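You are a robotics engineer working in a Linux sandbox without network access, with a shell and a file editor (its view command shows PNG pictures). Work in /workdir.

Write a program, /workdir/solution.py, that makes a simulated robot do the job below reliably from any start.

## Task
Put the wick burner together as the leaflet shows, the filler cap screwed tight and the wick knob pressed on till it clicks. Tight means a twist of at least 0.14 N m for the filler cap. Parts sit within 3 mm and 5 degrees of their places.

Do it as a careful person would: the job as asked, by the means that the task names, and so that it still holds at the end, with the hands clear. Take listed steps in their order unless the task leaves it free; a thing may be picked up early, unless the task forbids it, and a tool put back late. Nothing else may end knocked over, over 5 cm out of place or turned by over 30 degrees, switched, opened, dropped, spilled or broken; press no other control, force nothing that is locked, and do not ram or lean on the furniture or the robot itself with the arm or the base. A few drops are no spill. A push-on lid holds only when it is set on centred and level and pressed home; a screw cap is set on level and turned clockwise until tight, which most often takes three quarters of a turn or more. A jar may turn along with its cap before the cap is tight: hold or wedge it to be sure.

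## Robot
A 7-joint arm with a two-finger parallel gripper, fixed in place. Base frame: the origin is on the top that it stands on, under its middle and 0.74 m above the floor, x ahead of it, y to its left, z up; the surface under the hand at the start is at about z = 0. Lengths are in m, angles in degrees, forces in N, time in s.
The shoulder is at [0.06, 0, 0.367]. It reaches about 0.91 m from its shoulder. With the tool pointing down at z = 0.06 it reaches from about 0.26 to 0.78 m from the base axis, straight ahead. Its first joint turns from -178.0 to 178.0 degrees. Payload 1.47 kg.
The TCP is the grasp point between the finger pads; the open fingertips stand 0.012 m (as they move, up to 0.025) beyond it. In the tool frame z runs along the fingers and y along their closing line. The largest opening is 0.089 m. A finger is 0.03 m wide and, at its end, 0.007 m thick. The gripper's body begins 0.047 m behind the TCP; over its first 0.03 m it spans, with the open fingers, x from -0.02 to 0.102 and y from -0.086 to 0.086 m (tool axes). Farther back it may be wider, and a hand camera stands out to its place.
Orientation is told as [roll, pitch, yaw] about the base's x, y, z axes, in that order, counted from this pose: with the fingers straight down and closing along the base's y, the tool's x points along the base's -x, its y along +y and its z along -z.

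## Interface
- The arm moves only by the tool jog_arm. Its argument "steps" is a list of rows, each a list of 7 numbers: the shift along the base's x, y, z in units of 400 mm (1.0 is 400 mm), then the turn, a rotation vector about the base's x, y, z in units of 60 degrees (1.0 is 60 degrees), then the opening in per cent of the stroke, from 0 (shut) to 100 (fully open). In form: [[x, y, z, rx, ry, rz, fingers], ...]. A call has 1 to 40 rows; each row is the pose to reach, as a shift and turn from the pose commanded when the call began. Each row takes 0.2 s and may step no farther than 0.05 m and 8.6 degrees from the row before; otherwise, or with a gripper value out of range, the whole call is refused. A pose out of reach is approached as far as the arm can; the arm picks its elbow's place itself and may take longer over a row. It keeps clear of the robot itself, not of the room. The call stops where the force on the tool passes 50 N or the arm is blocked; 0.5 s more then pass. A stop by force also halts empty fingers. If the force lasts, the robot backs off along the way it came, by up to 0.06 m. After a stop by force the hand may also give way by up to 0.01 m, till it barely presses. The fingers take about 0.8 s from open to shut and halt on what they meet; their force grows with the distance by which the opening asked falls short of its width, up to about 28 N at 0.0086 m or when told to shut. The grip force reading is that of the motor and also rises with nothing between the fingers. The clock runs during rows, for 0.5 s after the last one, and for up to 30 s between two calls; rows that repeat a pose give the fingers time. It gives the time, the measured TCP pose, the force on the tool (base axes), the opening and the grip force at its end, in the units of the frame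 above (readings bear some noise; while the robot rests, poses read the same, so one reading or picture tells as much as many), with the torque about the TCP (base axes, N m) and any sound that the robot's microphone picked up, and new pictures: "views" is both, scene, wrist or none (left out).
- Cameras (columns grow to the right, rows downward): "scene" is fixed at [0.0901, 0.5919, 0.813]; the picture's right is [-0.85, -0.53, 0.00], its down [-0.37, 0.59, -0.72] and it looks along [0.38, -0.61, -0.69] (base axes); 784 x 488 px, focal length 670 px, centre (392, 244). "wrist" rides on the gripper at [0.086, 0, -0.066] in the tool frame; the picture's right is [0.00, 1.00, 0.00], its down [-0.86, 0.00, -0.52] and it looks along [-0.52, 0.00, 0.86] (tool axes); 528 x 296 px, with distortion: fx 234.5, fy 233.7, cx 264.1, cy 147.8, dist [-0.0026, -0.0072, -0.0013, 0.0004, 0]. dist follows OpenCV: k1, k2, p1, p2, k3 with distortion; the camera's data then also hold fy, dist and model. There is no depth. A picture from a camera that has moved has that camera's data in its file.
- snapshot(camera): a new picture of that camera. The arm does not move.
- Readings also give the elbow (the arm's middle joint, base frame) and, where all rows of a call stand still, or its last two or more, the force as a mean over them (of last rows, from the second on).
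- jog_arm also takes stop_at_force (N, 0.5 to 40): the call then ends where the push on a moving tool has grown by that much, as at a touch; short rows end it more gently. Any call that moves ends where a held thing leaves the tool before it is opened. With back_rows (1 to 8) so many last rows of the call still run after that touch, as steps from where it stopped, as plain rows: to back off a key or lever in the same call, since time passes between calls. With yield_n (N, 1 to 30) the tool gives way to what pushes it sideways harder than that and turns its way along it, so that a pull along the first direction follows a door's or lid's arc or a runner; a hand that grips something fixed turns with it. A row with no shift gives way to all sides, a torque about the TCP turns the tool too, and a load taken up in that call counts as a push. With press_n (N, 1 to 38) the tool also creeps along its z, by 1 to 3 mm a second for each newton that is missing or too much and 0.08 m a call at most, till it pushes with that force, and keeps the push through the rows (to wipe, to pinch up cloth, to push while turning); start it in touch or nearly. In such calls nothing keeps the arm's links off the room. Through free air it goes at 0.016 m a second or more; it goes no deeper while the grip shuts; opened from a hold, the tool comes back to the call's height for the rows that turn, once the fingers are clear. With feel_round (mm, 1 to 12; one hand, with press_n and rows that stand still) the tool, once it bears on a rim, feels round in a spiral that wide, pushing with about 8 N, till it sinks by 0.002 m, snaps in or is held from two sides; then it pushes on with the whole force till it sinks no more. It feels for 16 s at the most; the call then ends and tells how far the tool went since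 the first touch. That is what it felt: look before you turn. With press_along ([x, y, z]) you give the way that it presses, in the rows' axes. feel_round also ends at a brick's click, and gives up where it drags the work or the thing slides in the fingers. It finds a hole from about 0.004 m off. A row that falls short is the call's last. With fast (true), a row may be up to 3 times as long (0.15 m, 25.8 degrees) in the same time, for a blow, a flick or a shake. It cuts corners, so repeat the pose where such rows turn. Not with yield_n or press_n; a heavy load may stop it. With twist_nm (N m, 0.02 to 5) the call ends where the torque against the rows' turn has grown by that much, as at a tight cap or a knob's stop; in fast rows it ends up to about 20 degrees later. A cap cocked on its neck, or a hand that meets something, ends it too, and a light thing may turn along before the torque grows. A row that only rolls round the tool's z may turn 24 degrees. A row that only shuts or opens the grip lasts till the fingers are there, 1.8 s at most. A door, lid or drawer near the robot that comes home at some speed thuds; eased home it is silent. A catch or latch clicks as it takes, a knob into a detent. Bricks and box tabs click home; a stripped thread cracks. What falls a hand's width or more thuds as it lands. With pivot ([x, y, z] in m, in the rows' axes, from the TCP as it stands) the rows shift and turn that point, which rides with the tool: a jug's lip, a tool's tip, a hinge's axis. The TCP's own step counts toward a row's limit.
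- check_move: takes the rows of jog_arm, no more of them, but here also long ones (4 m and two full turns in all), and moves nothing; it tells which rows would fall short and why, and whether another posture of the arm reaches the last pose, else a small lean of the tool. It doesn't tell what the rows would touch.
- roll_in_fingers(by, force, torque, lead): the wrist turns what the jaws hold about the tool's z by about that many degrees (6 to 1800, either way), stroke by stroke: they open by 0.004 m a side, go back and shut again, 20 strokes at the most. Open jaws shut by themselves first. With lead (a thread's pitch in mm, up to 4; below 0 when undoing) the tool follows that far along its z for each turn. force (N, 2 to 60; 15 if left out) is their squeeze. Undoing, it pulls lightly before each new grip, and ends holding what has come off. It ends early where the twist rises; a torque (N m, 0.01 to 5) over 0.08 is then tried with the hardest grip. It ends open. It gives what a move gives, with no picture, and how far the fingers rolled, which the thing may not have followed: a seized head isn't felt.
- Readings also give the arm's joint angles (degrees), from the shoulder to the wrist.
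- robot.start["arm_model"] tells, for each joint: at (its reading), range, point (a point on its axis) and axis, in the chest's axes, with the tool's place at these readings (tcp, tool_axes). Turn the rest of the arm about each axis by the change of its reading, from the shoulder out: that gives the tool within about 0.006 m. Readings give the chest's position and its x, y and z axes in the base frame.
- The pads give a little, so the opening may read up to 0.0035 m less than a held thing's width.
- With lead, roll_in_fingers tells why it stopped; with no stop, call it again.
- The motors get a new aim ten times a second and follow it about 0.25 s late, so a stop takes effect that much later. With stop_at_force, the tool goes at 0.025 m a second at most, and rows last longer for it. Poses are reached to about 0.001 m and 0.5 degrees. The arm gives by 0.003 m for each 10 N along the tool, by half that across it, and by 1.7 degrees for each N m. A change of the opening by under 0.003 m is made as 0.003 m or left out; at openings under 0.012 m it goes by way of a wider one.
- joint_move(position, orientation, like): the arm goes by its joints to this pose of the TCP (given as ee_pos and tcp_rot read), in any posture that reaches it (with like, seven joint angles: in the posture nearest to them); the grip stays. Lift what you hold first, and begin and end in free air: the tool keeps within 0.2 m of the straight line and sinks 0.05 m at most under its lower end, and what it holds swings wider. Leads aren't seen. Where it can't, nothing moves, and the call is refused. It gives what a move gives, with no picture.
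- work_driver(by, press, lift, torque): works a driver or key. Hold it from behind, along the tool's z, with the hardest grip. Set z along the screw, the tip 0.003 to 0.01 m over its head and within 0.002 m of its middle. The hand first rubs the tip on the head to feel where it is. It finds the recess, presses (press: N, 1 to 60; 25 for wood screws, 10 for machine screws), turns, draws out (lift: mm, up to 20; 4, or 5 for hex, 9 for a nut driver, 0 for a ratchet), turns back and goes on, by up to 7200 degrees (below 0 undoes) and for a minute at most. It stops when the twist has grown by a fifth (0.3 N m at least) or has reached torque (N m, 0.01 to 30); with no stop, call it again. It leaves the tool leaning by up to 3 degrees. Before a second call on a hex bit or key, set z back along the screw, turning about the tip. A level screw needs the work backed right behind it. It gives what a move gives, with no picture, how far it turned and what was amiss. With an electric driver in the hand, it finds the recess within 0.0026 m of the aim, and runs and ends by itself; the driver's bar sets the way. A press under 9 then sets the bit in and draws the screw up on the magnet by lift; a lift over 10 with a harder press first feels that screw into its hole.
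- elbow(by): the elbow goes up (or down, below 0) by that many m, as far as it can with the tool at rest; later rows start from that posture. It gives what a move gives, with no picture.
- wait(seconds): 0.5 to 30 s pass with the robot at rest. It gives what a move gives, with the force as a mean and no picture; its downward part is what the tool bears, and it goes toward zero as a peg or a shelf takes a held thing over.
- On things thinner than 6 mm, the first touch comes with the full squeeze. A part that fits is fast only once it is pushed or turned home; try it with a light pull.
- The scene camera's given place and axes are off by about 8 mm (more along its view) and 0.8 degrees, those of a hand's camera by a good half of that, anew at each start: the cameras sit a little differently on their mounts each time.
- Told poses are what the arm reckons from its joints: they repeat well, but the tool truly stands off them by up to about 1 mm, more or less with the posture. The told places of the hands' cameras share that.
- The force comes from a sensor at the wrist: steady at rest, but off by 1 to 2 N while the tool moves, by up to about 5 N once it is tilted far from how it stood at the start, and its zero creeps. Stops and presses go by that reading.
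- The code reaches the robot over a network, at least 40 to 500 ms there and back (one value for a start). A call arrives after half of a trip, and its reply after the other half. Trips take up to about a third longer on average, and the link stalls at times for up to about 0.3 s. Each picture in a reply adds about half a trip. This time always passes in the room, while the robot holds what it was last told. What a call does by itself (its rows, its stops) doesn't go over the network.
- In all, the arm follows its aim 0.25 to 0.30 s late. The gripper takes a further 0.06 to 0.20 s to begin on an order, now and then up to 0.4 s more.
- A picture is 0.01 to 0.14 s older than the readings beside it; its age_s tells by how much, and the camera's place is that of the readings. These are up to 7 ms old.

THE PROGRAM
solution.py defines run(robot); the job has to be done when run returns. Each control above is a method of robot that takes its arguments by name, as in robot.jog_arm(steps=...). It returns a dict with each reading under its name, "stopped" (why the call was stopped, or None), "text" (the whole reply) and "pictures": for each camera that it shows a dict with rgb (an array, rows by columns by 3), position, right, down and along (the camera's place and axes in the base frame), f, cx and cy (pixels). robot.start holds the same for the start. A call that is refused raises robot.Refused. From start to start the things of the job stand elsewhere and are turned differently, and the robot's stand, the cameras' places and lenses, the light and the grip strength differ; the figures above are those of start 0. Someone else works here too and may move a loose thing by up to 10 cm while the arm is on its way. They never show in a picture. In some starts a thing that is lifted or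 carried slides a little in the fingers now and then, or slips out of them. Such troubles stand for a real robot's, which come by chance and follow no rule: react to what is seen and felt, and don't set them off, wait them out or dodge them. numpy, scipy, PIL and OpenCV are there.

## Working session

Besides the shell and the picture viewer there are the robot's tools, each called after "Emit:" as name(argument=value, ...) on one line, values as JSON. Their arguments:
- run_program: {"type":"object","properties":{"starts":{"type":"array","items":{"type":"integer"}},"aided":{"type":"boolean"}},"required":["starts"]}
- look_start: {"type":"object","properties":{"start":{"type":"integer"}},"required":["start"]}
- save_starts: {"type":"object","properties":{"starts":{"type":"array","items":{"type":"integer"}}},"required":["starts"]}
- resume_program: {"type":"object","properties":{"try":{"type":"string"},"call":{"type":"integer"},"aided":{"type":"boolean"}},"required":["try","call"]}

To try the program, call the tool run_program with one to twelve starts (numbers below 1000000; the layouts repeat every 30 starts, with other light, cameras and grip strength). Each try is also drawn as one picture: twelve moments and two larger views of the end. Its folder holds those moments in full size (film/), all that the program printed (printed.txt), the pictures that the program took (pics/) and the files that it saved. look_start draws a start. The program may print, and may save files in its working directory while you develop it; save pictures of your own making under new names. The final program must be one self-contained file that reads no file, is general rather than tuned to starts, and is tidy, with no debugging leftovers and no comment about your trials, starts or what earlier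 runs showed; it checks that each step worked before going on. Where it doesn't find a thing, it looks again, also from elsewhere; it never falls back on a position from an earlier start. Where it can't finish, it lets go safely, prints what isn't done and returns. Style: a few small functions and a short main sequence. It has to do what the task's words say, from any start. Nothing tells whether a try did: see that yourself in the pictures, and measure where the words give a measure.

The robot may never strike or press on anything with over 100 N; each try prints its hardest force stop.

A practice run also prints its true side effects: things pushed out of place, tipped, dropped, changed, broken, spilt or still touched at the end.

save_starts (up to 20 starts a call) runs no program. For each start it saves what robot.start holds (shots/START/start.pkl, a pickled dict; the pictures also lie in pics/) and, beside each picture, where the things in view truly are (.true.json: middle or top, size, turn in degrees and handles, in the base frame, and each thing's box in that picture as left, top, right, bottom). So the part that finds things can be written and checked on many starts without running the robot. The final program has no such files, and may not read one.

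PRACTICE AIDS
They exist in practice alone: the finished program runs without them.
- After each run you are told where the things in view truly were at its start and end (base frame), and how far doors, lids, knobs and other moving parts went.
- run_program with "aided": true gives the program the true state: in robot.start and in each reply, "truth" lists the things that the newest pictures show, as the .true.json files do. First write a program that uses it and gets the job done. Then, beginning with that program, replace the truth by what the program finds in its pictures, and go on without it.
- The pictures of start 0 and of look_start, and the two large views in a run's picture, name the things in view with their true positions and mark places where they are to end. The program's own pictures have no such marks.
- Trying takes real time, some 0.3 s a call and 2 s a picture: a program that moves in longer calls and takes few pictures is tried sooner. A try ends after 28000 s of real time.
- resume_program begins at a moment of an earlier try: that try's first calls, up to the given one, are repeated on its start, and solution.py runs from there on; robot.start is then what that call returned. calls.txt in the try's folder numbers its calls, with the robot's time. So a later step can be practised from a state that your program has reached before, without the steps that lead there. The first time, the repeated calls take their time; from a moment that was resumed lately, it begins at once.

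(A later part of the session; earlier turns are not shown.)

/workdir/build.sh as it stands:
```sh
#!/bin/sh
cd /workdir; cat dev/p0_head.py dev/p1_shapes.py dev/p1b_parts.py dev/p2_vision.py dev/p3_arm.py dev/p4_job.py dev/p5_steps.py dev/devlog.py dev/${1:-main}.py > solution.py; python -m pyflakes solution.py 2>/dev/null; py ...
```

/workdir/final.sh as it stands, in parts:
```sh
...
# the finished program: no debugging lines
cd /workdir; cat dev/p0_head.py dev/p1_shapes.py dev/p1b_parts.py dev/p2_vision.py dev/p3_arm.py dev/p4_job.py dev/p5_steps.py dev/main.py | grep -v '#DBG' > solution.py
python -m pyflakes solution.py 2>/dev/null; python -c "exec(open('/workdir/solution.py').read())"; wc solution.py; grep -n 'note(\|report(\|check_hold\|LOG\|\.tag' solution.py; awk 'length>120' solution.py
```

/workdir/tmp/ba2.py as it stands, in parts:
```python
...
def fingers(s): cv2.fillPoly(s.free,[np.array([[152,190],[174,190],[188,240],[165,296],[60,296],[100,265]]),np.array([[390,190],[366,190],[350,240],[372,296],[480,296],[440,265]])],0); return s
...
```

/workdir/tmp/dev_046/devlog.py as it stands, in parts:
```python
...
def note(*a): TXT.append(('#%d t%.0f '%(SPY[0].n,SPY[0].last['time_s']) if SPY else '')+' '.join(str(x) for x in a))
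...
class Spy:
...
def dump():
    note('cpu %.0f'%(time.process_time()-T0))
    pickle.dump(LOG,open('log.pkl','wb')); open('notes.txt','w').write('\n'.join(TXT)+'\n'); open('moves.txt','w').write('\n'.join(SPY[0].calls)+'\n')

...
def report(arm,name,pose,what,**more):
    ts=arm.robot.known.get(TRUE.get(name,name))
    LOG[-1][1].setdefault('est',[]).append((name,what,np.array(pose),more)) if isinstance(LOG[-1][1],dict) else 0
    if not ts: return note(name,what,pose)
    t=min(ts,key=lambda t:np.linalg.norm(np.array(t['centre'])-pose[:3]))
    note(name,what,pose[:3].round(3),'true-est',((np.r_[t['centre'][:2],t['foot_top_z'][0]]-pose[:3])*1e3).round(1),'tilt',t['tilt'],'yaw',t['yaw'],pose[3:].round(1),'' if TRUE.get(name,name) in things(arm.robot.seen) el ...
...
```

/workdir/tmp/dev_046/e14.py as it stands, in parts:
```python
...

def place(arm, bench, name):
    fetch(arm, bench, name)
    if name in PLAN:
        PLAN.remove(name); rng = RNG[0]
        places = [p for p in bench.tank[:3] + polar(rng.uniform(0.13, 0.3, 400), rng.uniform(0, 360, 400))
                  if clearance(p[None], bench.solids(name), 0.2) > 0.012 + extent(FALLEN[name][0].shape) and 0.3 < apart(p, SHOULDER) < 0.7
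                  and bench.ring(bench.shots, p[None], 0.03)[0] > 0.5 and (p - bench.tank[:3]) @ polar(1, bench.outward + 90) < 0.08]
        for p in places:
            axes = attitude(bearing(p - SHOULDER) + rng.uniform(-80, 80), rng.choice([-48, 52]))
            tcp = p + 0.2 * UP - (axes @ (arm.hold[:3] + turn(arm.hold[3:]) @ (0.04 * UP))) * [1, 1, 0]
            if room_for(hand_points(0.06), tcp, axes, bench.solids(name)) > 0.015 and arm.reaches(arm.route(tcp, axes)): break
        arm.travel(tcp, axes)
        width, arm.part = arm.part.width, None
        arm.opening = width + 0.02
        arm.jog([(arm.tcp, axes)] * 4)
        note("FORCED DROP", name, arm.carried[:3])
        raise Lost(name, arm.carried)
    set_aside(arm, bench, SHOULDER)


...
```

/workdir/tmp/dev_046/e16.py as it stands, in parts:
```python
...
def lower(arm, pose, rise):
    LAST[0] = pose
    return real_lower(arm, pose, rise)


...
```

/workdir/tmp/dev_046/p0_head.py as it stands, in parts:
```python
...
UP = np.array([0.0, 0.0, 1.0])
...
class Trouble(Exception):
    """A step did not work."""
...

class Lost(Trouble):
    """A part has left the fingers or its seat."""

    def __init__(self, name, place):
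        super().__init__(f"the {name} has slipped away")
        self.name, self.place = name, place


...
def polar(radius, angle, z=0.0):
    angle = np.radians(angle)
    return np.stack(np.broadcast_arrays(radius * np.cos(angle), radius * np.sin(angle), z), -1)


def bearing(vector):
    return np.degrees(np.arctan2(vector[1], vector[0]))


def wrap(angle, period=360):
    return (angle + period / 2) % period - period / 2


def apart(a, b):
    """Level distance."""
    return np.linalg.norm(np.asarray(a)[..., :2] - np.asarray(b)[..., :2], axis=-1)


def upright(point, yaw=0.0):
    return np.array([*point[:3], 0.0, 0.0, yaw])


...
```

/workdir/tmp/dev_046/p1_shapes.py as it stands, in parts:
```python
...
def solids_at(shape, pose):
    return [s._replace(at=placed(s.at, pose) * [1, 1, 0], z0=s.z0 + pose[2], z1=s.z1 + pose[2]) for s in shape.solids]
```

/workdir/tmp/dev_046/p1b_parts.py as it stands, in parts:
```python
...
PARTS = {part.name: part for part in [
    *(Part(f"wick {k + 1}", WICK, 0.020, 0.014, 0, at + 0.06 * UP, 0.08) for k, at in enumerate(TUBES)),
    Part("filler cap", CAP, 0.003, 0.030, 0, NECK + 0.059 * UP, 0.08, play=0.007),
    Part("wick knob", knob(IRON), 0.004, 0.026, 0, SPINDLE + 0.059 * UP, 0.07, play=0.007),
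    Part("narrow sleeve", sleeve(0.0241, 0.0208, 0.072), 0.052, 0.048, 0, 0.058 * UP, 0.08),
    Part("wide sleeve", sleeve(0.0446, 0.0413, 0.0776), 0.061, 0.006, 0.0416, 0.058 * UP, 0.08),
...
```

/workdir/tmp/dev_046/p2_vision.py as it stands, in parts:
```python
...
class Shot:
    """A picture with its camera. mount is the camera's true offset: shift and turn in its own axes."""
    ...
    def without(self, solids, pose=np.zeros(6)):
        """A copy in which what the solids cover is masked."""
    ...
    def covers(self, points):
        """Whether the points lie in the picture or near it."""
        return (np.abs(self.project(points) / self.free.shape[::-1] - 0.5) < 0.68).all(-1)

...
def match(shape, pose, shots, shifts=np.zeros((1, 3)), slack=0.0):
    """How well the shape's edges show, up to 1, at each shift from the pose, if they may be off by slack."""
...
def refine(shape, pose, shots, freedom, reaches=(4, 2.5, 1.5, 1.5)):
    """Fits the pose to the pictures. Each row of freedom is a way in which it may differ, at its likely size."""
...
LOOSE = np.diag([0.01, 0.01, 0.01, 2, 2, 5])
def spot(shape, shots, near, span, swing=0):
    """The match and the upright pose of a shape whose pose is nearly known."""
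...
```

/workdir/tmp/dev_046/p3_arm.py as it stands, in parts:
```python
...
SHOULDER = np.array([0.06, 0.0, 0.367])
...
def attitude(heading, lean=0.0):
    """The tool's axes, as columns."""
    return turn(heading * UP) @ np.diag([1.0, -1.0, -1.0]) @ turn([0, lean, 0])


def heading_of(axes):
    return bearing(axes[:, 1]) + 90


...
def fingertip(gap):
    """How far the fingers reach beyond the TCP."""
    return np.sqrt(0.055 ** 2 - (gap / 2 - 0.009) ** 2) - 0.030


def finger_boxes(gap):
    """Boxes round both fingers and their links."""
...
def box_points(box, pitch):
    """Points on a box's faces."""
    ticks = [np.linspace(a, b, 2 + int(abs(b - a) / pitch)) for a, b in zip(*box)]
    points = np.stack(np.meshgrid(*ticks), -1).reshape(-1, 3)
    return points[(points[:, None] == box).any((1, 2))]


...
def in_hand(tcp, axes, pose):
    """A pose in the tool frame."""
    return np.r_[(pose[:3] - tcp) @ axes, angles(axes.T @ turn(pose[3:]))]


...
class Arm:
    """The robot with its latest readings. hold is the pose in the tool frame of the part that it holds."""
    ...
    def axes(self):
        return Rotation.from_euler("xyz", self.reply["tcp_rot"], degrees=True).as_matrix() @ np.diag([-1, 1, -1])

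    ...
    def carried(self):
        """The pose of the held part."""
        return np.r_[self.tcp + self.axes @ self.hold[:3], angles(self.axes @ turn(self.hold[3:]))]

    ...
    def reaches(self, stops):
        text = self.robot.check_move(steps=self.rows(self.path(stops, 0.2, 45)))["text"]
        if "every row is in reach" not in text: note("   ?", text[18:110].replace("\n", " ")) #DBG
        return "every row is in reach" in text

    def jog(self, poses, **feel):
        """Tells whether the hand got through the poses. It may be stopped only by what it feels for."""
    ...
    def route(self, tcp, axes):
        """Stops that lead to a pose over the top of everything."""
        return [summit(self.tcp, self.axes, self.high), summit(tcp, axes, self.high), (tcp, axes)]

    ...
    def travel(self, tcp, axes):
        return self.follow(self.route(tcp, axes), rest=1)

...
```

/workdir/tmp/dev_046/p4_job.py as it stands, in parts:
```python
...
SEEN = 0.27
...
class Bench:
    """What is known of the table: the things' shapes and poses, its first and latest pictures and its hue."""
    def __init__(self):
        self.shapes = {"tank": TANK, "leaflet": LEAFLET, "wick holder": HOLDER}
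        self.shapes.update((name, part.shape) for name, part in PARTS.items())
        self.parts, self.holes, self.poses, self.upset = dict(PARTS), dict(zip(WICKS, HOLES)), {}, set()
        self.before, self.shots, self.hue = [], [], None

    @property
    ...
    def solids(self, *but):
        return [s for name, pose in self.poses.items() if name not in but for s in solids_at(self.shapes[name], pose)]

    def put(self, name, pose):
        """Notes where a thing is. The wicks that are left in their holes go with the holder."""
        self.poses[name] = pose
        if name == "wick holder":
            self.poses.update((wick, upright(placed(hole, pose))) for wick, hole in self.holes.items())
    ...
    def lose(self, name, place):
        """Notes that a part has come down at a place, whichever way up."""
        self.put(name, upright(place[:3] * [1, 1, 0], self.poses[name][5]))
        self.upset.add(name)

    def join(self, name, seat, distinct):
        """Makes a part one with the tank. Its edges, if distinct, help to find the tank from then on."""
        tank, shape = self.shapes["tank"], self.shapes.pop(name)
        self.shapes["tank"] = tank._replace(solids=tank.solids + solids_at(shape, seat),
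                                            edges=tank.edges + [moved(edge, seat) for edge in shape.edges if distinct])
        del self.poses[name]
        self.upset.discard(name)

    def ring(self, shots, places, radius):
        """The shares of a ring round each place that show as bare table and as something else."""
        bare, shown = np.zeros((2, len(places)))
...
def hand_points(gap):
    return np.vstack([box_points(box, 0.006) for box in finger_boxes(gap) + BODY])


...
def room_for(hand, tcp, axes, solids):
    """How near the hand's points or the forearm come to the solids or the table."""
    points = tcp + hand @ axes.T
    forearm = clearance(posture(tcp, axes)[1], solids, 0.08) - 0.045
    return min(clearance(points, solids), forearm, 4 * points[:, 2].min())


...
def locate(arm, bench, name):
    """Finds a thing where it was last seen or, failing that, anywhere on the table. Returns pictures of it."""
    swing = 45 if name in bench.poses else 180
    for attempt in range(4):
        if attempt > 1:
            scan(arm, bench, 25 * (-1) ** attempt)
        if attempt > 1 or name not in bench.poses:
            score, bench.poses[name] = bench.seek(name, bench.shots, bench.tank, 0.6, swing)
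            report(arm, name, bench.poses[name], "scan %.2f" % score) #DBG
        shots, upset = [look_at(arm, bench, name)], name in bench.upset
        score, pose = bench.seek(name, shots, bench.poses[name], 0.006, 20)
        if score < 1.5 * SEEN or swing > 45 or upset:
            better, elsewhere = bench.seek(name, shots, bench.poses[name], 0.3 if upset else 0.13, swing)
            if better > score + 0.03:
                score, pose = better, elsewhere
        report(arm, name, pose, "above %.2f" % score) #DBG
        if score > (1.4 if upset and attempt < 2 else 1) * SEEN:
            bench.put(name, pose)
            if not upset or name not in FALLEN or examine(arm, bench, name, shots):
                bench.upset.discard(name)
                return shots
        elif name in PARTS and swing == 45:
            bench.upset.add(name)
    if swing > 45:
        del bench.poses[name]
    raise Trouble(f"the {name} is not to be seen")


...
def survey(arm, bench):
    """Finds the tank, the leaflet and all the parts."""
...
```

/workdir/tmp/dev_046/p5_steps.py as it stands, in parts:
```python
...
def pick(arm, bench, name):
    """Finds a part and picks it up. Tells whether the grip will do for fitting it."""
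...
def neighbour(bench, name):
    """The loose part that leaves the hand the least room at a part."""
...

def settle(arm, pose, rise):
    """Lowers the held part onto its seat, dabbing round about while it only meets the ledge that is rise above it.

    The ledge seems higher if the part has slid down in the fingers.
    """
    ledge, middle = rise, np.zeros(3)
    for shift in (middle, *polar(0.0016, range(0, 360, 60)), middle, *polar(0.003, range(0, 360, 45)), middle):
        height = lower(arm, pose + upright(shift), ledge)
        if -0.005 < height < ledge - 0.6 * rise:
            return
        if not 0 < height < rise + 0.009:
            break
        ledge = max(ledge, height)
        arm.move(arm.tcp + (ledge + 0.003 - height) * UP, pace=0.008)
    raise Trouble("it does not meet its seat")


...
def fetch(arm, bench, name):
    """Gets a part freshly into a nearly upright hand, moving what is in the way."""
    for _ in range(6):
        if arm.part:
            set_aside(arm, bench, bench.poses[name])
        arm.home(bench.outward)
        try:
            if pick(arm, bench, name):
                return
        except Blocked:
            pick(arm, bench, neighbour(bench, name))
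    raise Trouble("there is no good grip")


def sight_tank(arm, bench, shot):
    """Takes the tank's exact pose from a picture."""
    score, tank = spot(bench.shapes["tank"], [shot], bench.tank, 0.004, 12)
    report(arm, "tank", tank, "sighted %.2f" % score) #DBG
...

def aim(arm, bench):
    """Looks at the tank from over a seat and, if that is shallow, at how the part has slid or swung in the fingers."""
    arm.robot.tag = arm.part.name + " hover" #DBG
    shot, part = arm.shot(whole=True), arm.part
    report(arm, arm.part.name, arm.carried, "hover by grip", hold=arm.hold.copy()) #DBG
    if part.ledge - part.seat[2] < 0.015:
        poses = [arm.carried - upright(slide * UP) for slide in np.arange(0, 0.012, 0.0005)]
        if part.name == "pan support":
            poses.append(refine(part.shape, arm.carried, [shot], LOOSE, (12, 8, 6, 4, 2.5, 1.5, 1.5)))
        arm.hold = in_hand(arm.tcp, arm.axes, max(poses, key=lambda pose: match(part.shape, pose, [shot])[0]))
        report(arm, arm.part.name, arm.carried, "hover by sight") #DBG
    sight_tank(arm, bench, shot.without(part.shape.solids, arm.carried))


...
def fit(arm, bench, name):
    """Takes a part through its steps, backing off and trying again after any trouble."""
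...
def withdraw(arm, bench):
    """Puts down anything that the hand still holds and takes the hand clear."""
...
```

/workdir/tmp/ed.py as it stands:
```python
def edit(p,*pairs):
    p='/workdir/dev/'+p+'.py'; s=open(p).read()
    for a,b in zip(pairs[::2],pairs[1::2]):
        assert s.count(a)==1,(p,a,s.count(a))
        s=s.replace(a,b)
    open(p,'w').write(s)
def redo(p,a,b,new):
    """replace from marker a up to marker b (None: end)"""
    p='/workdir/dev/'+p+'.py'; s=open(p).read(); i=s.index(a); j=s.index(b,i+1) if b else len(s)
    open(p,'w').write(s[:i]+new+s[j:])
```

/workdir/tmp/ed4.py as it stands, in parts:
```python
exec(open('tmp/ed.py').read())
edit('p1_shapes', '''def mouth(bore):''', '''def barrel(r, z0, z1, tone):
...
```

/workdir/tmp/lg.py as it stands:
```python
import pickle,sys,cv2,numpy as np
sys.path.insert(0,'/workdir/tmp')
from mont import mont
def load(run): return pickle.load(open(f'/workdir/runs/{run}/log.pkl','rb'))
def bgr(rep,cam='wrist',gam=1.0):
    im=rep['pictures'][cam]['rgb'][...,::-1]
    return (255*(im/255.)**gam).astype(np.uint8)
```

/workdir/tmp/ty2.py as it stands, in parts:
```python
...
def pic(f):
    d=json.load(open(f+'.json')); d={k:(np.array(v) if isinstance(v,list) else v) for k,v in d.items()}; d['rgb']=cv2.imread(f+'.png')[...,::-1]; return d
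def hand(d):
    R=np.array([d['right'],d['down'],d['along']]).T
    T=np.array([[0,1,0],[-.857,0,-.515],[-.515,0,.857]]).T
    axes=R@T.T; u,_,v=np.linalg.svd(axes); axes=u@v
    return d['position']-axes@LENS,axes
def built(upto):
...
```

View /workdir/tmp/a.png

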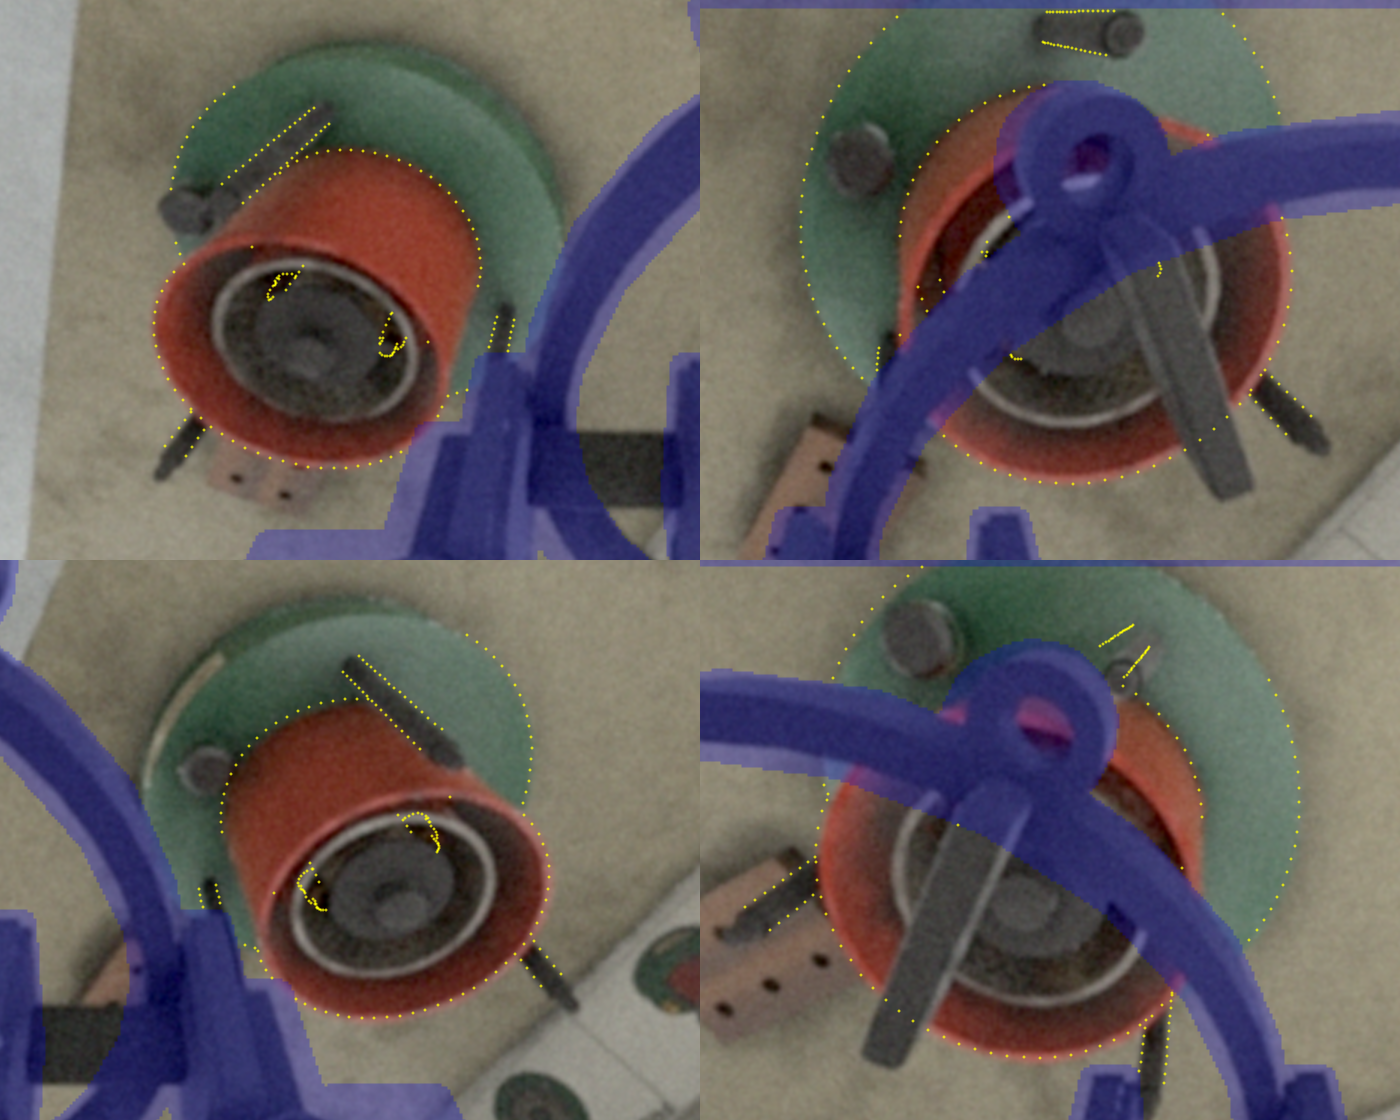

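```bash
cd /workdir && cat > tmp/ty3.py <<'EOF'
import sys
sys.argv=sys.argv[:1]; __name__='x'
exec(open('/workdir/tmp/ty2.py').read())
mount=[v for t,v in load('047_start192') if t=='mount'][0]
b=built('pan support'); shape=b.shapes['tank']; true=upright([.532,-.162,0],46); ims=[]; sup=PARTS['pan support']
for n in (657,660,691,694):
    d=pic(f'/workdir/runs/046_start192/pics/{n}_wrist'); tcp,axes=hand(d)
    s=Shot(d,mount,[tcp+box_points(x,1)@axes.T for x in finger_boxes(0.026)])
    side=1 if n<680 else -1
    foot=tcp+axes@np.array([0,0.0627*side,0.004+fingertip(.026)]); p=upright(foot,bearing(tcp-foot))
    poses=[p-upright(k*UP) for k in np.arange(0,.012,.0005)]; f=refine(sup.shape,p,[s],LOOSE,(12,8,6,4,2.5,1.5,1.5))
    print(n,'heading',round(heading_of(axes),1),'tcp',tcp,'nominal',p,'\n  slides',[round(float(match(sup.shape,q,[s])[0]),2) for q in poses[::2]],'refined',f-p,match(sup.shape,f,[s]))
    for yaw in (-16,-8,0,8,16):
        print('   from',yaw,[ (round(sc,2),(g-true)[[0,1,5]]) for sc,g in [spot(shape,[s.without(sup.shape.solids,f)],upright(true,46+yaw),0.004,12)]])
EOF
python tmp/ty3.py
```

```text
657 heading -18.7 tcp [ 0.5812 -0.3157  0.3227] nominal [ 0.5612 -0.3751  0.2937  0.      0.     71.3963] 
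  slides [0.22, 0.24, 0.25, 0.3, 0.36, 0.36, 0.33, 0.25, 0.22, 0.17, 0.13, 0.1] refined [-0.0008 -0.0005 -0.005  -0.7402 -0.8279 -1.2466] [0.5227]
   from -16 [(np.float64(0.47), array([-0.0006, -0.0009, -1.6912]))]
   from -8 [(np.float64(0.46), array([-0.0011, -0.0006, -0.1706]))]
   from 0 [(np.float64(0.46), array([-0.0011, -0.0006, -0.1706]))]
   from 8 [(np.float64(0.43), array([ 0.    , -0.0011, 22.1221]))]
   from 16 [(np.float64(0.43), array([ 0.    , -0.0011, 22.1221]))]
660 heading -18.7 tcp [ 0.5511 -0.104   0.2928] nominal [ 0.5307 -0.1633  0.2639  0.      0.     71.0601] 
  slides [0.18, 0.23, 0.24, 0.3, 0.35, 0.33, 0.3, 0.25, 0.22, 0.19, 0.1, 0.06] refined [-0.0009 -0.0005 -0.005  -0.226  -0.4822 -1.0239] [0.4357]
   from -16 [(np.float64(0.55), array([ 0.001 , -0.0005,  0.5732]))]
   from -8 [(np.float64(0.55), array([ 0.001 , -0.0006,  0.5822]))]
   from 0 [(np.float64(0.55), array([ 0.001 , -0.0006,  0.5822]))]
   from 8 [(np.float64(0.55), array([ 0.001 , -0.0006,  0.5822]))]
   from 16 [(np.float64(0.55), array([ 0.001 , -0.0006,  0.5822]))]
691 heading -18.7 tcp [ 0.6656 -0.0709  0.3234] nominal [   0.6858   -0.0116    0.2944    0.        0.     -108.8481] 
  slides [0.32, 0.46, 0.5, 0.46, 0.36, 0.3, 0.18, 0.19, 0.16, 0.14, 0.11, 0.09] refined [ 0.      0.0002 -0.0017  0.0971 -0.0924 -0.5803] [0.5149]
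   from -16 [(np.float64(0.55), array([0.0053, 0.0002, 0.5742]))]
   from -8 [(np.float64(0.55), array([0.0053, 0.0002, 0.5742]))]
   from 0 [(np.float64(0.55), array([0.0053, 0.0002, 0.5742]))]
   from 8 [(np.float64(0.55), array([0.0053, 0.0002, 0.5742]))]
   from 16 [(np.float64(0.56), array([0.0058, 0.0003, 0.6504]))]
694 heading 16.1 tcp [ 0.5565 -0.2225  0.2937] nominal [  0.539   -0.1622   0.265    0.       0.     -73.8364] 
  slides [0.29, 0.39, 0.41, 0.38, 0.35, 0.31, 0.24, 0.19, 0.17, 0.16, 0.13, 0.11] refined [ 0.0002  0.0002 -0.0018  0.0957  0.3409 -1.0308] [0.4349]
   from -16 [(np.float64(0.29), array([ 0.0001, -0.0007, -7.7845]))]
   from -8 [(np.float64(0.5), array([0.0016, 0.0002, 1.9961]))]
   from 0 [(np.float64(0.5), array([0.0016, 0.0002, 1.9961]))]
   from 8 [(np.float64(0.5), array([0.0016, 0.0002, 1.9961]))]
   from 16 [(np.float64(0.5), array([0.0016, 0.0002, 1.9961]))]
```

```bash
cd /workdir && ls runs/048_start196/pics runs/049_start192/pics | tail -30 | tr '\n' ' '; cat > tmp/ty4.py <<'EOF'
import sys,glob
sys.argv=sys.argv[:1]; __name__='x'
exec(open('/workdir/tmp/ty2.py').read())
for run,m,name,gap,side in (('048_start196','047_start196','wind shield',.0043,1),('049_start192','047_start192','pan support',.026,-1)):
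    mount=[v for t,v in load(m) if t=='mount'][0]; part=PARTS[name]
    d=pic(sorted(glob.glob(f'/workdir/runs/{run}/pics/*_wrist.png'))[-1][:-4]); tcp,axes=hand(d)
    s=Shot(d,mount,[tcp+box_points(x,1)@axes.T for x in finger_boxes(gap)])
    foot=tcp+axes@np.array([0,part.wall*side,part.tip+fingertip(part.width)]); p=upright(foot,bearing(tcp-foot))
    print(name,tcp,p,[round(float(match(part.shape,p-upright(k*1e-3*UP),[s])[0]),2) for k in range(0,18)])
    f=refine(part.shape,p,[s],LOOSE,(12,8,6,4,2.5,1.5,1.5)); print(f,match(part.shape,f,[s]))
EOF
python tmp/ty4.py; grep -h "hover by sight" runs/044_*/notes.txt | grep -v support | cut -c1-110 | head -40
```

```text
runs/048_start196/pics: 567_scene.json 567_scene.png 568_wrist.json 568_wrist.png 569_scene.json 569_scene.png 570_wrist.json 570_wrist.png  runs/049_start192/pics: 699_scene.json 699_scene.png 700_wrist.json 700_wrist.png 701_scene.json 701_scene.png 702_wrist.json 702_wrist.png wind shield [ 0.5029 -0.0034  0.1699] [ 0.5013 -0.0629  0.0644  0.      0.     88.4967] [0.01, 0.03, 0.05, 0.12, 0.19, 0.26, 0.33, 0.35, 0.36, 0.36, 0.42, 0.6, 0.62, 0.57, 0.54, 0.59, 0.32, 0.28]
[ 0.5077 -0.0582  0.0542  1.5213  1.4321 88.4268] [0.2877]
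pan support [ 0.5535 -0.2211  0.2023] [  0.5328  -0.162    0.1733   0.       0.     -70.6384] [0.32, 0.4, 0.35, 0.32, 0.3, 0.25, 0.19, 0.18, 0.17, 0.12, 0.09, 0.06, 0.03, 0.03, 0.02, -0.0, -0.05, -0.06]
[  0.5331  -0.1619   0.1718   0.019    0.17   -71.6624] [0.3988]
#429 t886 wick knob hover by sight [ 0.513 -0.026  0.16 ] true-est [ 0.8 -1.3  0.6] tilt 0 yaw -139.0 [-0.1  0
#538 t1075 flame spreader hover by sight [ 0.5   -0.11   0.221] true-est [0.9 0.5 1.1] tilt 0 yaw -178.0 [ 0.1
#567 t1125 wind shield hover by sight [ 0.5   -0.111  0.156] true-est [-2.8  0.7 -3.5] tilt 3 yaw 173.0 [-0.1 
#391 t728 wick knob hover by sight [ 0.512 -0.005  0.16 ] true-est [-0.1  0.3  1.3] tilt 0 yaw 91.0 [  0.1  -0
#497 t888 flame spreader hover by sight [ 0.511 -0.09   0.222] true-est [ 1.5 -0.   0.3] tilt 0 yaw -175.0 [-0
#526 t930 wind shield hover by sight [ 0.509 -0.091  0.156] true-est [-0.4 -0.3  0. ] tilt 1 yaw -61.0 [   0.2
#437 t828 wick knob hover by sight [0.491 0.02  0.162] true-est [-0.3  0.7  0.2] tilt 0 yaw -12.0 [   0.     0
#547 t991 flame spreader hover by sight [ 0.494 -0.065  0.221] true-est [-0.6 -0.1 -0.4] tilt 0 yaw 179.0 [ 0.
#580 t1041 wind shield hover by sight [ 0.493 -0.065  0.156] true-est [-0.5  0.3  0.4] tilt 1 yaw 172.0 [ 0.1 
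#426 t897 wick knob hover by sight [0.516 0.053 0.157] true-est [0.3 1.  1.5] tilt 1 yaw -47.0 [ -0.3  -0.2 17
#550 t1120 flame spreader hover by sight [ 0.5   -0.031  0.222] true-est [ 0.5 -0.7 -0.8] tilt 0 yaw -177.0 [-
#580 t1175 wind shield hover by sight [ 0.498 -0.031  0.156] true-est [-1.6 -0.6 -0.9] tilt 1 yaw -173.0 [-0.2
#403 t863 wick knob hover by sight [ 0.497 -0.044  0.161] true-est [ 0.1 -0.1  0.9] tilt 0 yaw 126.0 [-0.2  0.
#508 t1061 flame spreader hover by sight [ 0.498 -0.13   0.222] true-est [ 0.4 -0.3 -0.6] tilt 0 yaw -175.0 [ 
#537 t1114 wind shield hover by sight [ 0.495 -0.129  0.157] true-est [ 0.7 -0.  -1.3] tilt 1 yaw -53.0 [  -0.
#430 t774 wick knob hover by sight [ 0.495 -0.027  0.16 ] true-est [ 0.2 -1.4  1.5] tilt 0 yaw 90.0 [ 0.3  0.3
#551 t964 flame spreader hover by sight [ 0.507 -0.112  0.221] true-est [-0.3 -0.4 -0.2] tilt 1 yaw 160.0 [ 0.
#581 t1012 wind shield hover by sight [ 0.505 -0.112  0.155] true-est [ 0.8 -1.4  1.9] tilt 1 yaw 124.0 [ 0.2 
#501 t956 wick knob hover by sight [ 0.348 -0.342  0.157] true-est [-0.8 -1.1  1.3] tilt 0 yaw -173.0 [ 0.1  0
#609 t1139 flame spreader hover by sight [ 0.288 -0.401  0.222] true-est [ 0.7 -1.2 -0.1] tilt 0 yaw 127.0 [ 0
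#638 t1193 wind shield hover by sight [ 0.288 -0.402  0.152] true-est [-0.6 -1.1  0.6] tilt 1 yaw 69.0 [  0.1 
#458 t1012 wick knob hover by sight [0.494 0.045 0.16 ] true-est [-0.1 -0.   1.7] tilt 0 yaw 79.0 [-0.1  0.1 1
#562 t1209 flame spreader hover by sight [ 0.507 -0.039  0.222] true-est [-1.1  0.3  0.1] tilt 0 yaw 175.0 [-0
#592 t1267 wind shield hover by sight [ 0.509 -0.039  0.155] true-est [-0.9  0.4  1.1] tilt 0 yaw 127.0 [ 0.1 
#459 t958 wick knob hover by sight [0.511 0.001 0.161] true-est [ 0.7  1.3 -0.2] tilt 0 yaw -81.0 [  -0.1    0
#568 t1154 flame spreader hover by sight [ 0.509 -0.085  0.222] true-est [ 2.7 -0.4  0.5] tilt 0 yaw 148.0 [ 0
#597 t1208 wind shield hover by sight [ 0.506 -0.086  0.154] true-est [ 1.8 -0.3  1. ] tilt 1 yaw 107.0 [ 0.2 
#508 t843 wick knob hover by sight [ 0.504 -0.023  0.161] true-est [-0.7  0.4  0.2] tilt 0 yaw -156.0 [ -0.2  
#631 t1030 flame spreader hover by sight [ 0.495 -0.107  0.216] true-est [ 0.8 -0.7 -0.4] tilt 1 yaw 153.0 [ 0
#660 t1076 wind shield hover by sight [ 0.496 -0.107  0.156] true-est [-0.8  0.5 -1.1] tilt 1 yaw -172.0 [  0.
#418 t797 wick knob hover by sight [0.5   0.026 0.161] true-est [ 0.  -0.9  0.6] tilt 0 yaw -14.0 [  -0.    -0
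#543 t992 flame spreader hover by sight [ 0.494 -0.058  0.221] true-est [ 1.4 -0.4 -0.3] tilt 0 yaw -56.0 [   
#572 t1037 wind shield hover by sight [ 0.493 -0.059  0.154] true-est [ 2.1 -0.4  2. ] tilt 1 yaw -63.0 [  -0.
#410 t822 wick knob hover by sight [ 0.511 -0.001  0.162] true-est [-0.7 -0.4 -0.6] tilt 0 yaw -139.0 [-0.2 -0
#520 t1002 flame spreader hover by sight [ 0.507 -0.087  0.222] true-est [-0.3  0.1  0.2] tilt 0 yaw 148.0 [ 0
#549 t1051 wind shield hover by sight [ 0.507 -0.087  0.151] true-est [-0.5  0.   1.6] tilt 1 yaw -65.0 [  -0.
```

```bash
cd /workdir && python - <<'EOF'
exec(open('tmp/ed.py').read())
edit('p0_head', '''class Lost(Trouble):''', '''class Unseen(Trouble):
    """A thing shows in none of the pictures."""


class Lost(Trouble):''')
edit('p4_job', '''        self.before, self.shots, self.hue = [], [], None
''', '''        self.before, self.shots, self.hue, self.sightings, self.covers = [], [], None, [], []
''')
edit('p4_job', '''        return [s for name, pose in self.poses.items() if name not in but for s in solids_at(self.shapes[name], pose)]

    def put(self, name, pose):
        """Notes where a thing is. The wicks that are left in their holes go with the holder."""
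        self.poses[name] = pose
''', '''        """The solids of all things but some. A loose hollow part counts as filled."""
        return [s if name == "tank" else s._replace(bore=0)
                for name, pose in self.poses.items() if name not in but for s in solids_at(self.shapes[name], pose)]

    def steadied(self, pose):
        """The tank's pose. Once the wide sleeve hides its tubes, its turn is the median of its last sightings there."""
        self.sightings = [seen for seen in self.sightings[-6:] if apart(seen, pose) < 0.01] + [pose]
        change = np.median([wrap(seen[5] - pose[5]) for seen in self.sightings])
        return pose if "wide sleeve" in self.shapes else upright(pose, pose[5] + change)

    def put(self, name, pose):
        """Notes where a thing is. The wicks that are left in their holes go with the holder."""
        self.poses[name] = self.steadied(pose) if name == "tank" else pose
''')
edit('p4_job', '''        """Notes that a part has come down at a place, whichever way up."""
        self.put(name, upright(place[:3] * [1, 1, 0], self.poses[name][5]))
        self.upset.add(name)
''', '''        """Notes that a part has come down near a place, whichever way up, and which hollow parts may cover it."""
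        self.put(name, upright(place[:3] * [1, 1, 0], self.poses[name][5]))
        self.upset.add(name)
        hollow = [other for other in self.poses if other != name and other in PARTS and PARTS[other].wall]
        self.covers = sorted(hollow, key=lambda other: apart(self.poses[other], place))
''')
edit('p4_job', '''        self.upset.discard(name)

    def ring(''', '''        self.upset.discard(name)
        self.covers = []

    def ring(''')
edit('p4_job', '''    raise Trouble(f"the {name} is not to be seen")
''', '''    raise Unseen(f"the {name} is not to be seen")
''')
edit('p5_steps', '''def settle(arm, pose, rise):
    """Lowers the held part onto its seat, dabbing round about while it only meets the ledge that is rise above it.

    The ledge seems higher if the part has slid down in the fingers.
    """
    ledge, middle = rise, np.zeros(3)
    for shift in (middle, *polar(0.0016, range(0, 360, 60)), middle, *polar(0.003, range(0, 360, 45)), middle):
        height = lower(arm, pose + upright(shift), ledge)
''', '''def sight_hold(arm, shot):
    """Takes from a picture how a part whose seat is shallow has slid or swung in the fingers."""
    part = arm.part
    if part.ledge - part.seat[2] < 0.015:
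        poses = [arm.carried - upright(slide * UP) for slide in np.arange(0, 0.016, 0.0005)]
        if part.name == "pan support":
            poses.append(refine(part.shape, arm.carried, [shot], LOOSE, (12, 8, 6, 4, 2.5, 1.5, 1.5)))
        scores = [max(match(part.shape, pose, [shot])[0], 0.7 * SEEN) for pose in poses]
        arm.hold = in_hand(arm.tcp, arm.axes, poses[np.argmax(scores)])
        report(arm, arm.part.name, arm.carried, "hover by sight %.2f" % max(scores)) #DBG


def settle(arm, pose, rise):
    """Lowers the held part onto its seat, dabbing round about while it only meets the ledge that is rise above it.

    The seat and the ledge seem higher if the part has slid down in the fingers.
    """
    ledge, middle = rise, np.zeros(3)
    for shift in (middle, *polar(0.0016, range(0, 360, 60)), middle, *polar(0.003, range(0, 360, 45)), middle):
        height = lower(arm, pose + upright(shift), ledge)
        if shift is middle and arm.part.wall and height > 0.4 * rise:
            sight_hold(arm, arm.shot(whole=True))
            ledge, height = rise, arm.carried[2] - pose[2]
''')
redo('p5_steps', 'def aim(arm, bench):', 'def place(arm', '''def aim(arm, bench):
    """Looks at the held part and the tank from over a seat."""
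    arm.robot.tag = arm.part.name + " hover" #DBG
    shot = arm.shot(whole=True)
    report(arm, arm.part.name, arm.carried, "hover by grip", hold=arm.hold.copy()) #DBG
    sight_hold(arm, shot)
    sight_tank(arm, bench, shot.without(arm.part.shape.solids, arm.carried))


''')
edit('p5_steps', '''    """Gets a part freshly into a nearly upright hand, moving what is in the way."""
    for _ in range(6):''', '''    """Gets a part freshly into a nearly upright hand, moving what is in the way or may be covering it."""
    for _ in range(8):''')
edit('p5_steps', '''            pick(arm, bench, neighbour(bench, name))
''', '''            pick(arm, bench, neighbour(bench, name))
        except Unseen:
            if not bench.covers:
                raise
            pick(arm, bench, bench.covers.pop(0))
            bench.put(name, bench.poses[arm.part.name])
''')
EOF
cat dev/e14.py; grep -h "hover by sight" runs/04[247]_*/notes.txt | wc -l; cat > tmp/hs.py <<'EOF'
# match of the held part at hover, against slide
import sys,glob
sys.argv=sys.argv[:1]; __name__='x'
exec(open('/workdir/tmp/ty2.py').read())
for run in sorted(glob.glob('/workdir/runs/04[24]_*')):
    L=load(run.split('/')[-1]); mount=[v for t,v in L if t=='mount'][0]; out=[]
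    for t,r in L:
        if t.endswith(' hover') and isinstance(r,dict):
            for name,what,pose,more in r.get('est',[]):
                if what=='hover by grip' and PARTS[name].ledge-PARTS[name].seat[2]<0.015:
                    tcp=np.array(r['ee_pos']); axes=Rotation.from_euler('xyz',r['tcp_rot'],degrees=True).as_matrix()@np.diag([-1,1,-1])
                    s=Shot(r['pictures']['wrist'],mount,[tcp+box_points(x,1)@axes.T for x in finger_boxes(r['finger_gap'])])
                    sc=np.array([match(PARTS[name].shape,pose-upright(k*UP),[s])[0] for k in np.arange(0,.016,.0005)])
                    out.append('%s %.2f@%.1f (0: %.2f, >11.5: %.2f)'%(name.split()[1][:4],sc.max(),sc.argmax()/2,sc[0],sc[24:].max()))
    print(run[-3:],' | '.join(out))
EOF
python tmp/hs.py
```

```text
PLAN = []
RNG = []


def place(arm, bench, name):
    fetch(arm, bench, name)
    if name in PLAN:
        PLAN.remove(name); rng = RNG[0]
        places = [p for p in bench.tank[:3] + polar(rng.uniform(0.13, 0.3, 400), rng.uniform(0, 360, 400))
                  if clearance(p[None], bench.solids(name), 0.2) > 0.012 + extent(FALLEN[name][0].shape) and 0.3 < apart(p, SHOULDER) < 0.7
                  and bench.ring(bench.shots, p[None], 0.03)[0] > 0.5 and (p - bench.tank[:3]) @ polar(1, bench.outward + 90) < 0.08]
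        for p in places:
            axes = attitude(bearing(p - SHOULDER) + rng.uniform(-80, 80), rng.choice([-48, 52]))
            tcp = p + 0.2 * UP - (axes @ (arm.hold[:3] + turn(arm.hold[3:]) @ (0.04 * UP))) * [1, 1, 0]
            if room_for(hand_points(0.06), tcp, axes, bench.solids(name)) > 0.015 and arm.reaches(arm.route(tcp, axes)): break
        arm.travel(tcp, axes)
        width, arm.part = arm.part.width, None
        arm.opening = width + 0.02
        arm.jog([(arm.tcp, axes)] * 4)
        note("FORCED DROP", name, arm.carried[:3])
        raise Lost(name, arm.carried)
    set_aside(arm, bench, SHOULDER)


def inspect(arm, bench, name): note("RECOVERED", name)
def screw_tight(arm, bench, name): pass
press_home = screw_tight
real_locate = locate


def locate(arm, bench, name):
    if arm.robot.n > LIMIT: raise Trouble("too long")
    return real_locate(arm, bench, name)


def run(robot):
    global LIMIT
    RNG.append(np.random.default_rng(int(robot.start["pictures"]["scene"]["rgb"].sum())))
    names = ["narrow sleeve", "wide sleeve", "wind shield"]
    PLAN[:] = names
    robot = Spy(robot)
    arm, bench = Arm(robot), Bench()
    try:
        LIMIT = 999
        survey(arm, bench)
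        for name in names:
            note("=====", name); LIMIT = robot.n + 260
            try:
                fit(arm, bench, name)
            except Trouble as t:
                print("NOT DONE", t); withdraw(arm, bench); bench.upset.clear()
        withdraw(arm, bench)
    finally:
        dump()
101
168 knob 0.61@1.0 (0: 0.55, >11.5: -0.01) | spre 0.39@0.0 (0: 0.39, >11.5: 0.09) | shie 0.65@1.5 (0: 0.63, >11.5: 0.18) | supp 0.33@0.0 (0: 0.33, >11.5: -0.02)
169 knob 0.48@1.0 (0: 0.35, >11.5: -0.01) | spre 0.30@0.0 (0: 0.30, >11.5: 0.11) | shie 0.55@0.0 (0: 0.55, >11.5: 0.15) | supp 0.29@0.0 (0: 0.29, >11.5: 0.02)
170 knob 0.65@1.0 (0: 0.60, >11.5: 0.03) | spre 0.26@2.5 (0: 0.23, >11.5: 0.20) | shie 0.73@1.0 (0: 0.64, >11.5: 0.14) | supp 0.28@0.0 (0: 0.28, >11.5: 0.01)
171 knob 0.65@0.0 (0: 0.65, >11.5: -0.03) | spre 0.50@0.0 (0: 0.50, >11.5: 0.10) | shie 0.71@1.5 (0: 0.69, >11.5: 0.18) | supp 0.39@0.0 (0: 0.39, >11.5: 0.03)
172 knob 0.44@0.0 (0: 0.44, >11.5: 0.03) | spre 0.49@0.0 (0: 0.49, >11.5: 0.11) | shie 0.53@0.5 (0: 0.52, >11.5: 0.10) | supp 0.36@0.0 (0: 0.36, >11.5: 0.02)
173 knob 0.57@0.5 (0: 0.50, >11.5: -0.00) | spre 0.41@0.0 (0: 0.41, >11.5: 0.13) | shie 0.54@0.5 (0: 0.53, >11.5: 0.16) | supp 0.25@0.0 (0: 0.25, >11.5: 0.03)
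174 knob 0.67@0.5 (0: 0.66, >11.5: -0.05) | spre 0.44@0.0 (0: 0.44, >11.5: 0.15) | shie 0.64@4.0 (0: 0.49, >11.5: 0.39) | supp 0.42@0.0 (0: 0.42, >11.5: 0.02)
175 knob 0.41@1.0 (0: 0.34, >11.5: 0.10) | spre 0.50@0.0 (0: 0.50, >11.5: 0.11) | shie 0.66@2.0 (0: 0.64, >11.5: 0.31) | supp 0.34@0.0 (0: 0.34, >11.5: 0.03)
176 knob 0.43@1.5 (0: 0.30, >11.5: 0.11) | spre 0.42@0.0 (0: 0.42, >11.5: 0.11) | shie 0.66@2.0 (0: 0.59, >11.5: 0.32) | supp 0.32@0.5 (0: 0.32, >11.5: 0.06)
177 knob 0.53@1.0 (0: 0.45, >11.5: -0.08)
178 knob 0.45@0.0 (0: 0.45, >11.5: -0.02) | spre 0.40@0.5 (0: 0.39, >11.5: 0.07) | shie 0.56@0.0 (0: 0.56, >11.5: 0.09) | supp 0.30@7.5 (0: 0.13, >11.5: 0.11)
179 knob 0.61@0.5 (0: 0.54, >11.5: 0.02) | spre 0.47@0.0 (0: 0.47, >11.5: 0.13) | shie 0.64@9.0 (0: 0.47, >11.5: 0.51) | supp 0.25@3.5 (0: 0.16, >11.5: 0.05)
180 knob 0.27@1.0 (0: 0.23, >11.5: 0.02) | spre 0.50@1.0 (0: 0.49, >11.5: 0.11) | shie 0.31@0.0 (0: 0.31, >11.5: 0.07) | supp 0.36@7.0 (0: 0.14, >11.5: 0.11)
181 knob 0.28@1.5 (0: 0.17, >11.5: 0.10) | spre 0.52@0.0 (0: 0.52, >11.5: 0.13) | shie 0.74@2.0 (0: 0.51, >11.5: 0.36) | supp 0.39@6.5 (0: 0.06, >11.5: 0.19)
182 knob 0.41@0.0 (0: 0.41, >11.5: 0.01) | spre 0.39@0.0 (0: 0.39, >11.5: 0.10) | shie 0.73@1.5 (0: 0.70, >11.5: 0.21) | supp 0.36@0.0 (0: 0.36, >11.5: 0.04)
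183 knob 0.37@5.0 (0: 0.14, >11.5: 0.12) | spre 0.39@0.0 (0: 0.39, >11.5: -0.05) | shie 0.71@1.5 (0: 0.64, >11.5: 0.24) | supp 0.39@0.5 (0: 0.39, >11.5: 0.06)
184 knob 0.62@1.0 (0: 0.50, >11.5: 0.00) | spre 0.27@0.0 (0: 0.27, >11.5: 0.06) | shie 0.63@0.0 (0: 0.63, >11.5: 0.26) | supp 0.32@2.0 (0: 0.32, >11.5: 0.10)
185 knob 0.62@1.0 (0: 0.53, >11.5: -0.02) | spre 0.43@0.5 (0: 0.42, >11.5: 0.10) | shie 0.58@2.5 (0: 0.45, >11.5: 0.38) | supp 0.36@0.0 (0: 0.36, >11.5: 0.05)
186 knob 0.63@5.5 (0: 0.10, >11.5: 0.07) | spre 0.39@0.0 (0: 0.39, >11.5: 0.11) | shie 0.68@6.0 (0: 0.27, >11.5: 0.43) | supp 0.31@6.0 (0: 0.16, >11.5: 0.05)
187 knob 0.63@1.5 (0: 0.41, >11.5: 0.00) | spre 0.43@0.0 (0: 0.43, >11.5: 0.11) | shie 0.69@2.5 (0: 0.68, >11.5: 0.24) | supp 0.36@0.5 (0: 0.35, >11.5: 0.08)
188 knob 0.40@0.0 (0: 0.40, >11.5: 0.07) | spre 0.52@0.5 (0: 0.51, >11.5: 0.15) | shie 0.65@3.0 (0: 0.56, >11.5: 0.39) | supp 0.22@0.0 (0: 0.22, >11.5: 0.01)
189 knob 0.28@0.5 (0: 0.26, >11.5: 0.08) | spre 0.49@5.5 (0: 0.26, >11.5: 0.18) | shie 0.61@0.5 (0: 0.60, >11.5: 0.15) | supp 0.37@0.0 (0: 0.37, >11.5: 0.00)
190 knob 0.32@0.5 (0: 0.32, >11.5: -0.11) | spre 0.63@0.5 (0: 0.61, >11.5: 0.16) | shie 0.58@4.0 (0: 0.05, >11.5: 0.36) | supp 0.42@0.0 (0: 0.42, >11.5: 0.01)
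191 knob 0.46@0.0 (0: 0.46, >11.5: -0.04) | spre 0.41@0.0 (0: 0.41, >11.5: 0.10) | shie 0.68@5.5 (0: 0.39, >11.5: 0.41) | supp 0.46@0.0 (0: 0.46, >11.5: 0.04)
```

```bash
cd /workdir && python - <<'EOF'
exec(open('tmp/ed.py').read())
edit('p5_steps', '''    for shift in (middle, *polar(0.0016, range(0, 360, 60)), middle, *polar(0.003, range(0, 360, 45)), middle):
        height = lower(arm, pose + upright(shift), ledge)
        if shift is middle and arm.part.wall and height > 0.4 * rise:
            sight_hold(arm, arm.shot(whole=True))
            ledge, height = rise, arm.carried[2] - pose[2]
''', '''    shifts = (middle, *polar(0.0016, range(0, 360, 60)), middle, *polar(0.003, range(0, 360, 45)), middle)
    for dab, shift in enumerate(shifts):
        height = lower(arm, pose + upright(shift), ledge)
        if dab == 0 and arm.part.wall and height > 0.4 * rise:
            sight_hold(arm, arm.shot(whole=True))
            height = arm.carried[2] - pose[2]
''')
EOF
cat > dev/e19.py <<'EOF'
PLAN = {}
real_fetch = fetch


def fetch(arm, bench, name):
    real_fetch(arm, bench, name)
    if name in PLAN:
        at = bench.poses[PLAN[name]][:3] * [1, 1, 0]; top = bench.shapes[PLAN.pop(name)].solids[0].z1
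        for lean in (0, 15, 25, 35, 45):
            for dh in (0, 30, -30):
                axes = attitude(bearing(at - SHOULDER) + dh, lean)
                tcp = at + (top + 0.04) * UP - axes @ arm.hold[:3]
                ok = room_for(hand_points(0.05), tcp, axes, bench.solids(name)) > 0.008 and arm.reaches(arm.route(tcp, axes))
                if ok: break
            if ok: break
        if not ok:
            return note("NO DROP", name)
        arm.travel(tcp, axes)
        width, arm.part = arm.part.width, None
        arm.opening = width + 0.012
        arm.jog([(arm.tcp, axes)] * 4)
        note("FORCED DROP", name, arm.carried[:3])
        raise Lost(name, arm.carried)


def run(robot):
    rng = np.random.default_rng(int(robot.start["pictures"]["scene"]["rgb"].sum()))
    PLAN.update(zip(("wick 6", "filler cap", "wick knob"), rng.permutation(["wind shield", "pan support", "wide sleeve"]).tolist()))
    print(PLAN)
    robot = Spy(robot)
    arm, bench, left = Arm(robot), Bench(), list(PARTS)
    try:
        survey(arm, bench)
        while left:
            note("=====", left[0])
            fit(arm, bench, left[0])
            left.pop(0)
    except (Trouble, robot.Refused) as trouble:
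        print(f"Not done: {', '.join(left)} ({trouble})")
    except Exception: dump(); raise
    withdraw(arm, bench)
    dump()
EOF
./build.sh e19
```

```text
(no output)
```

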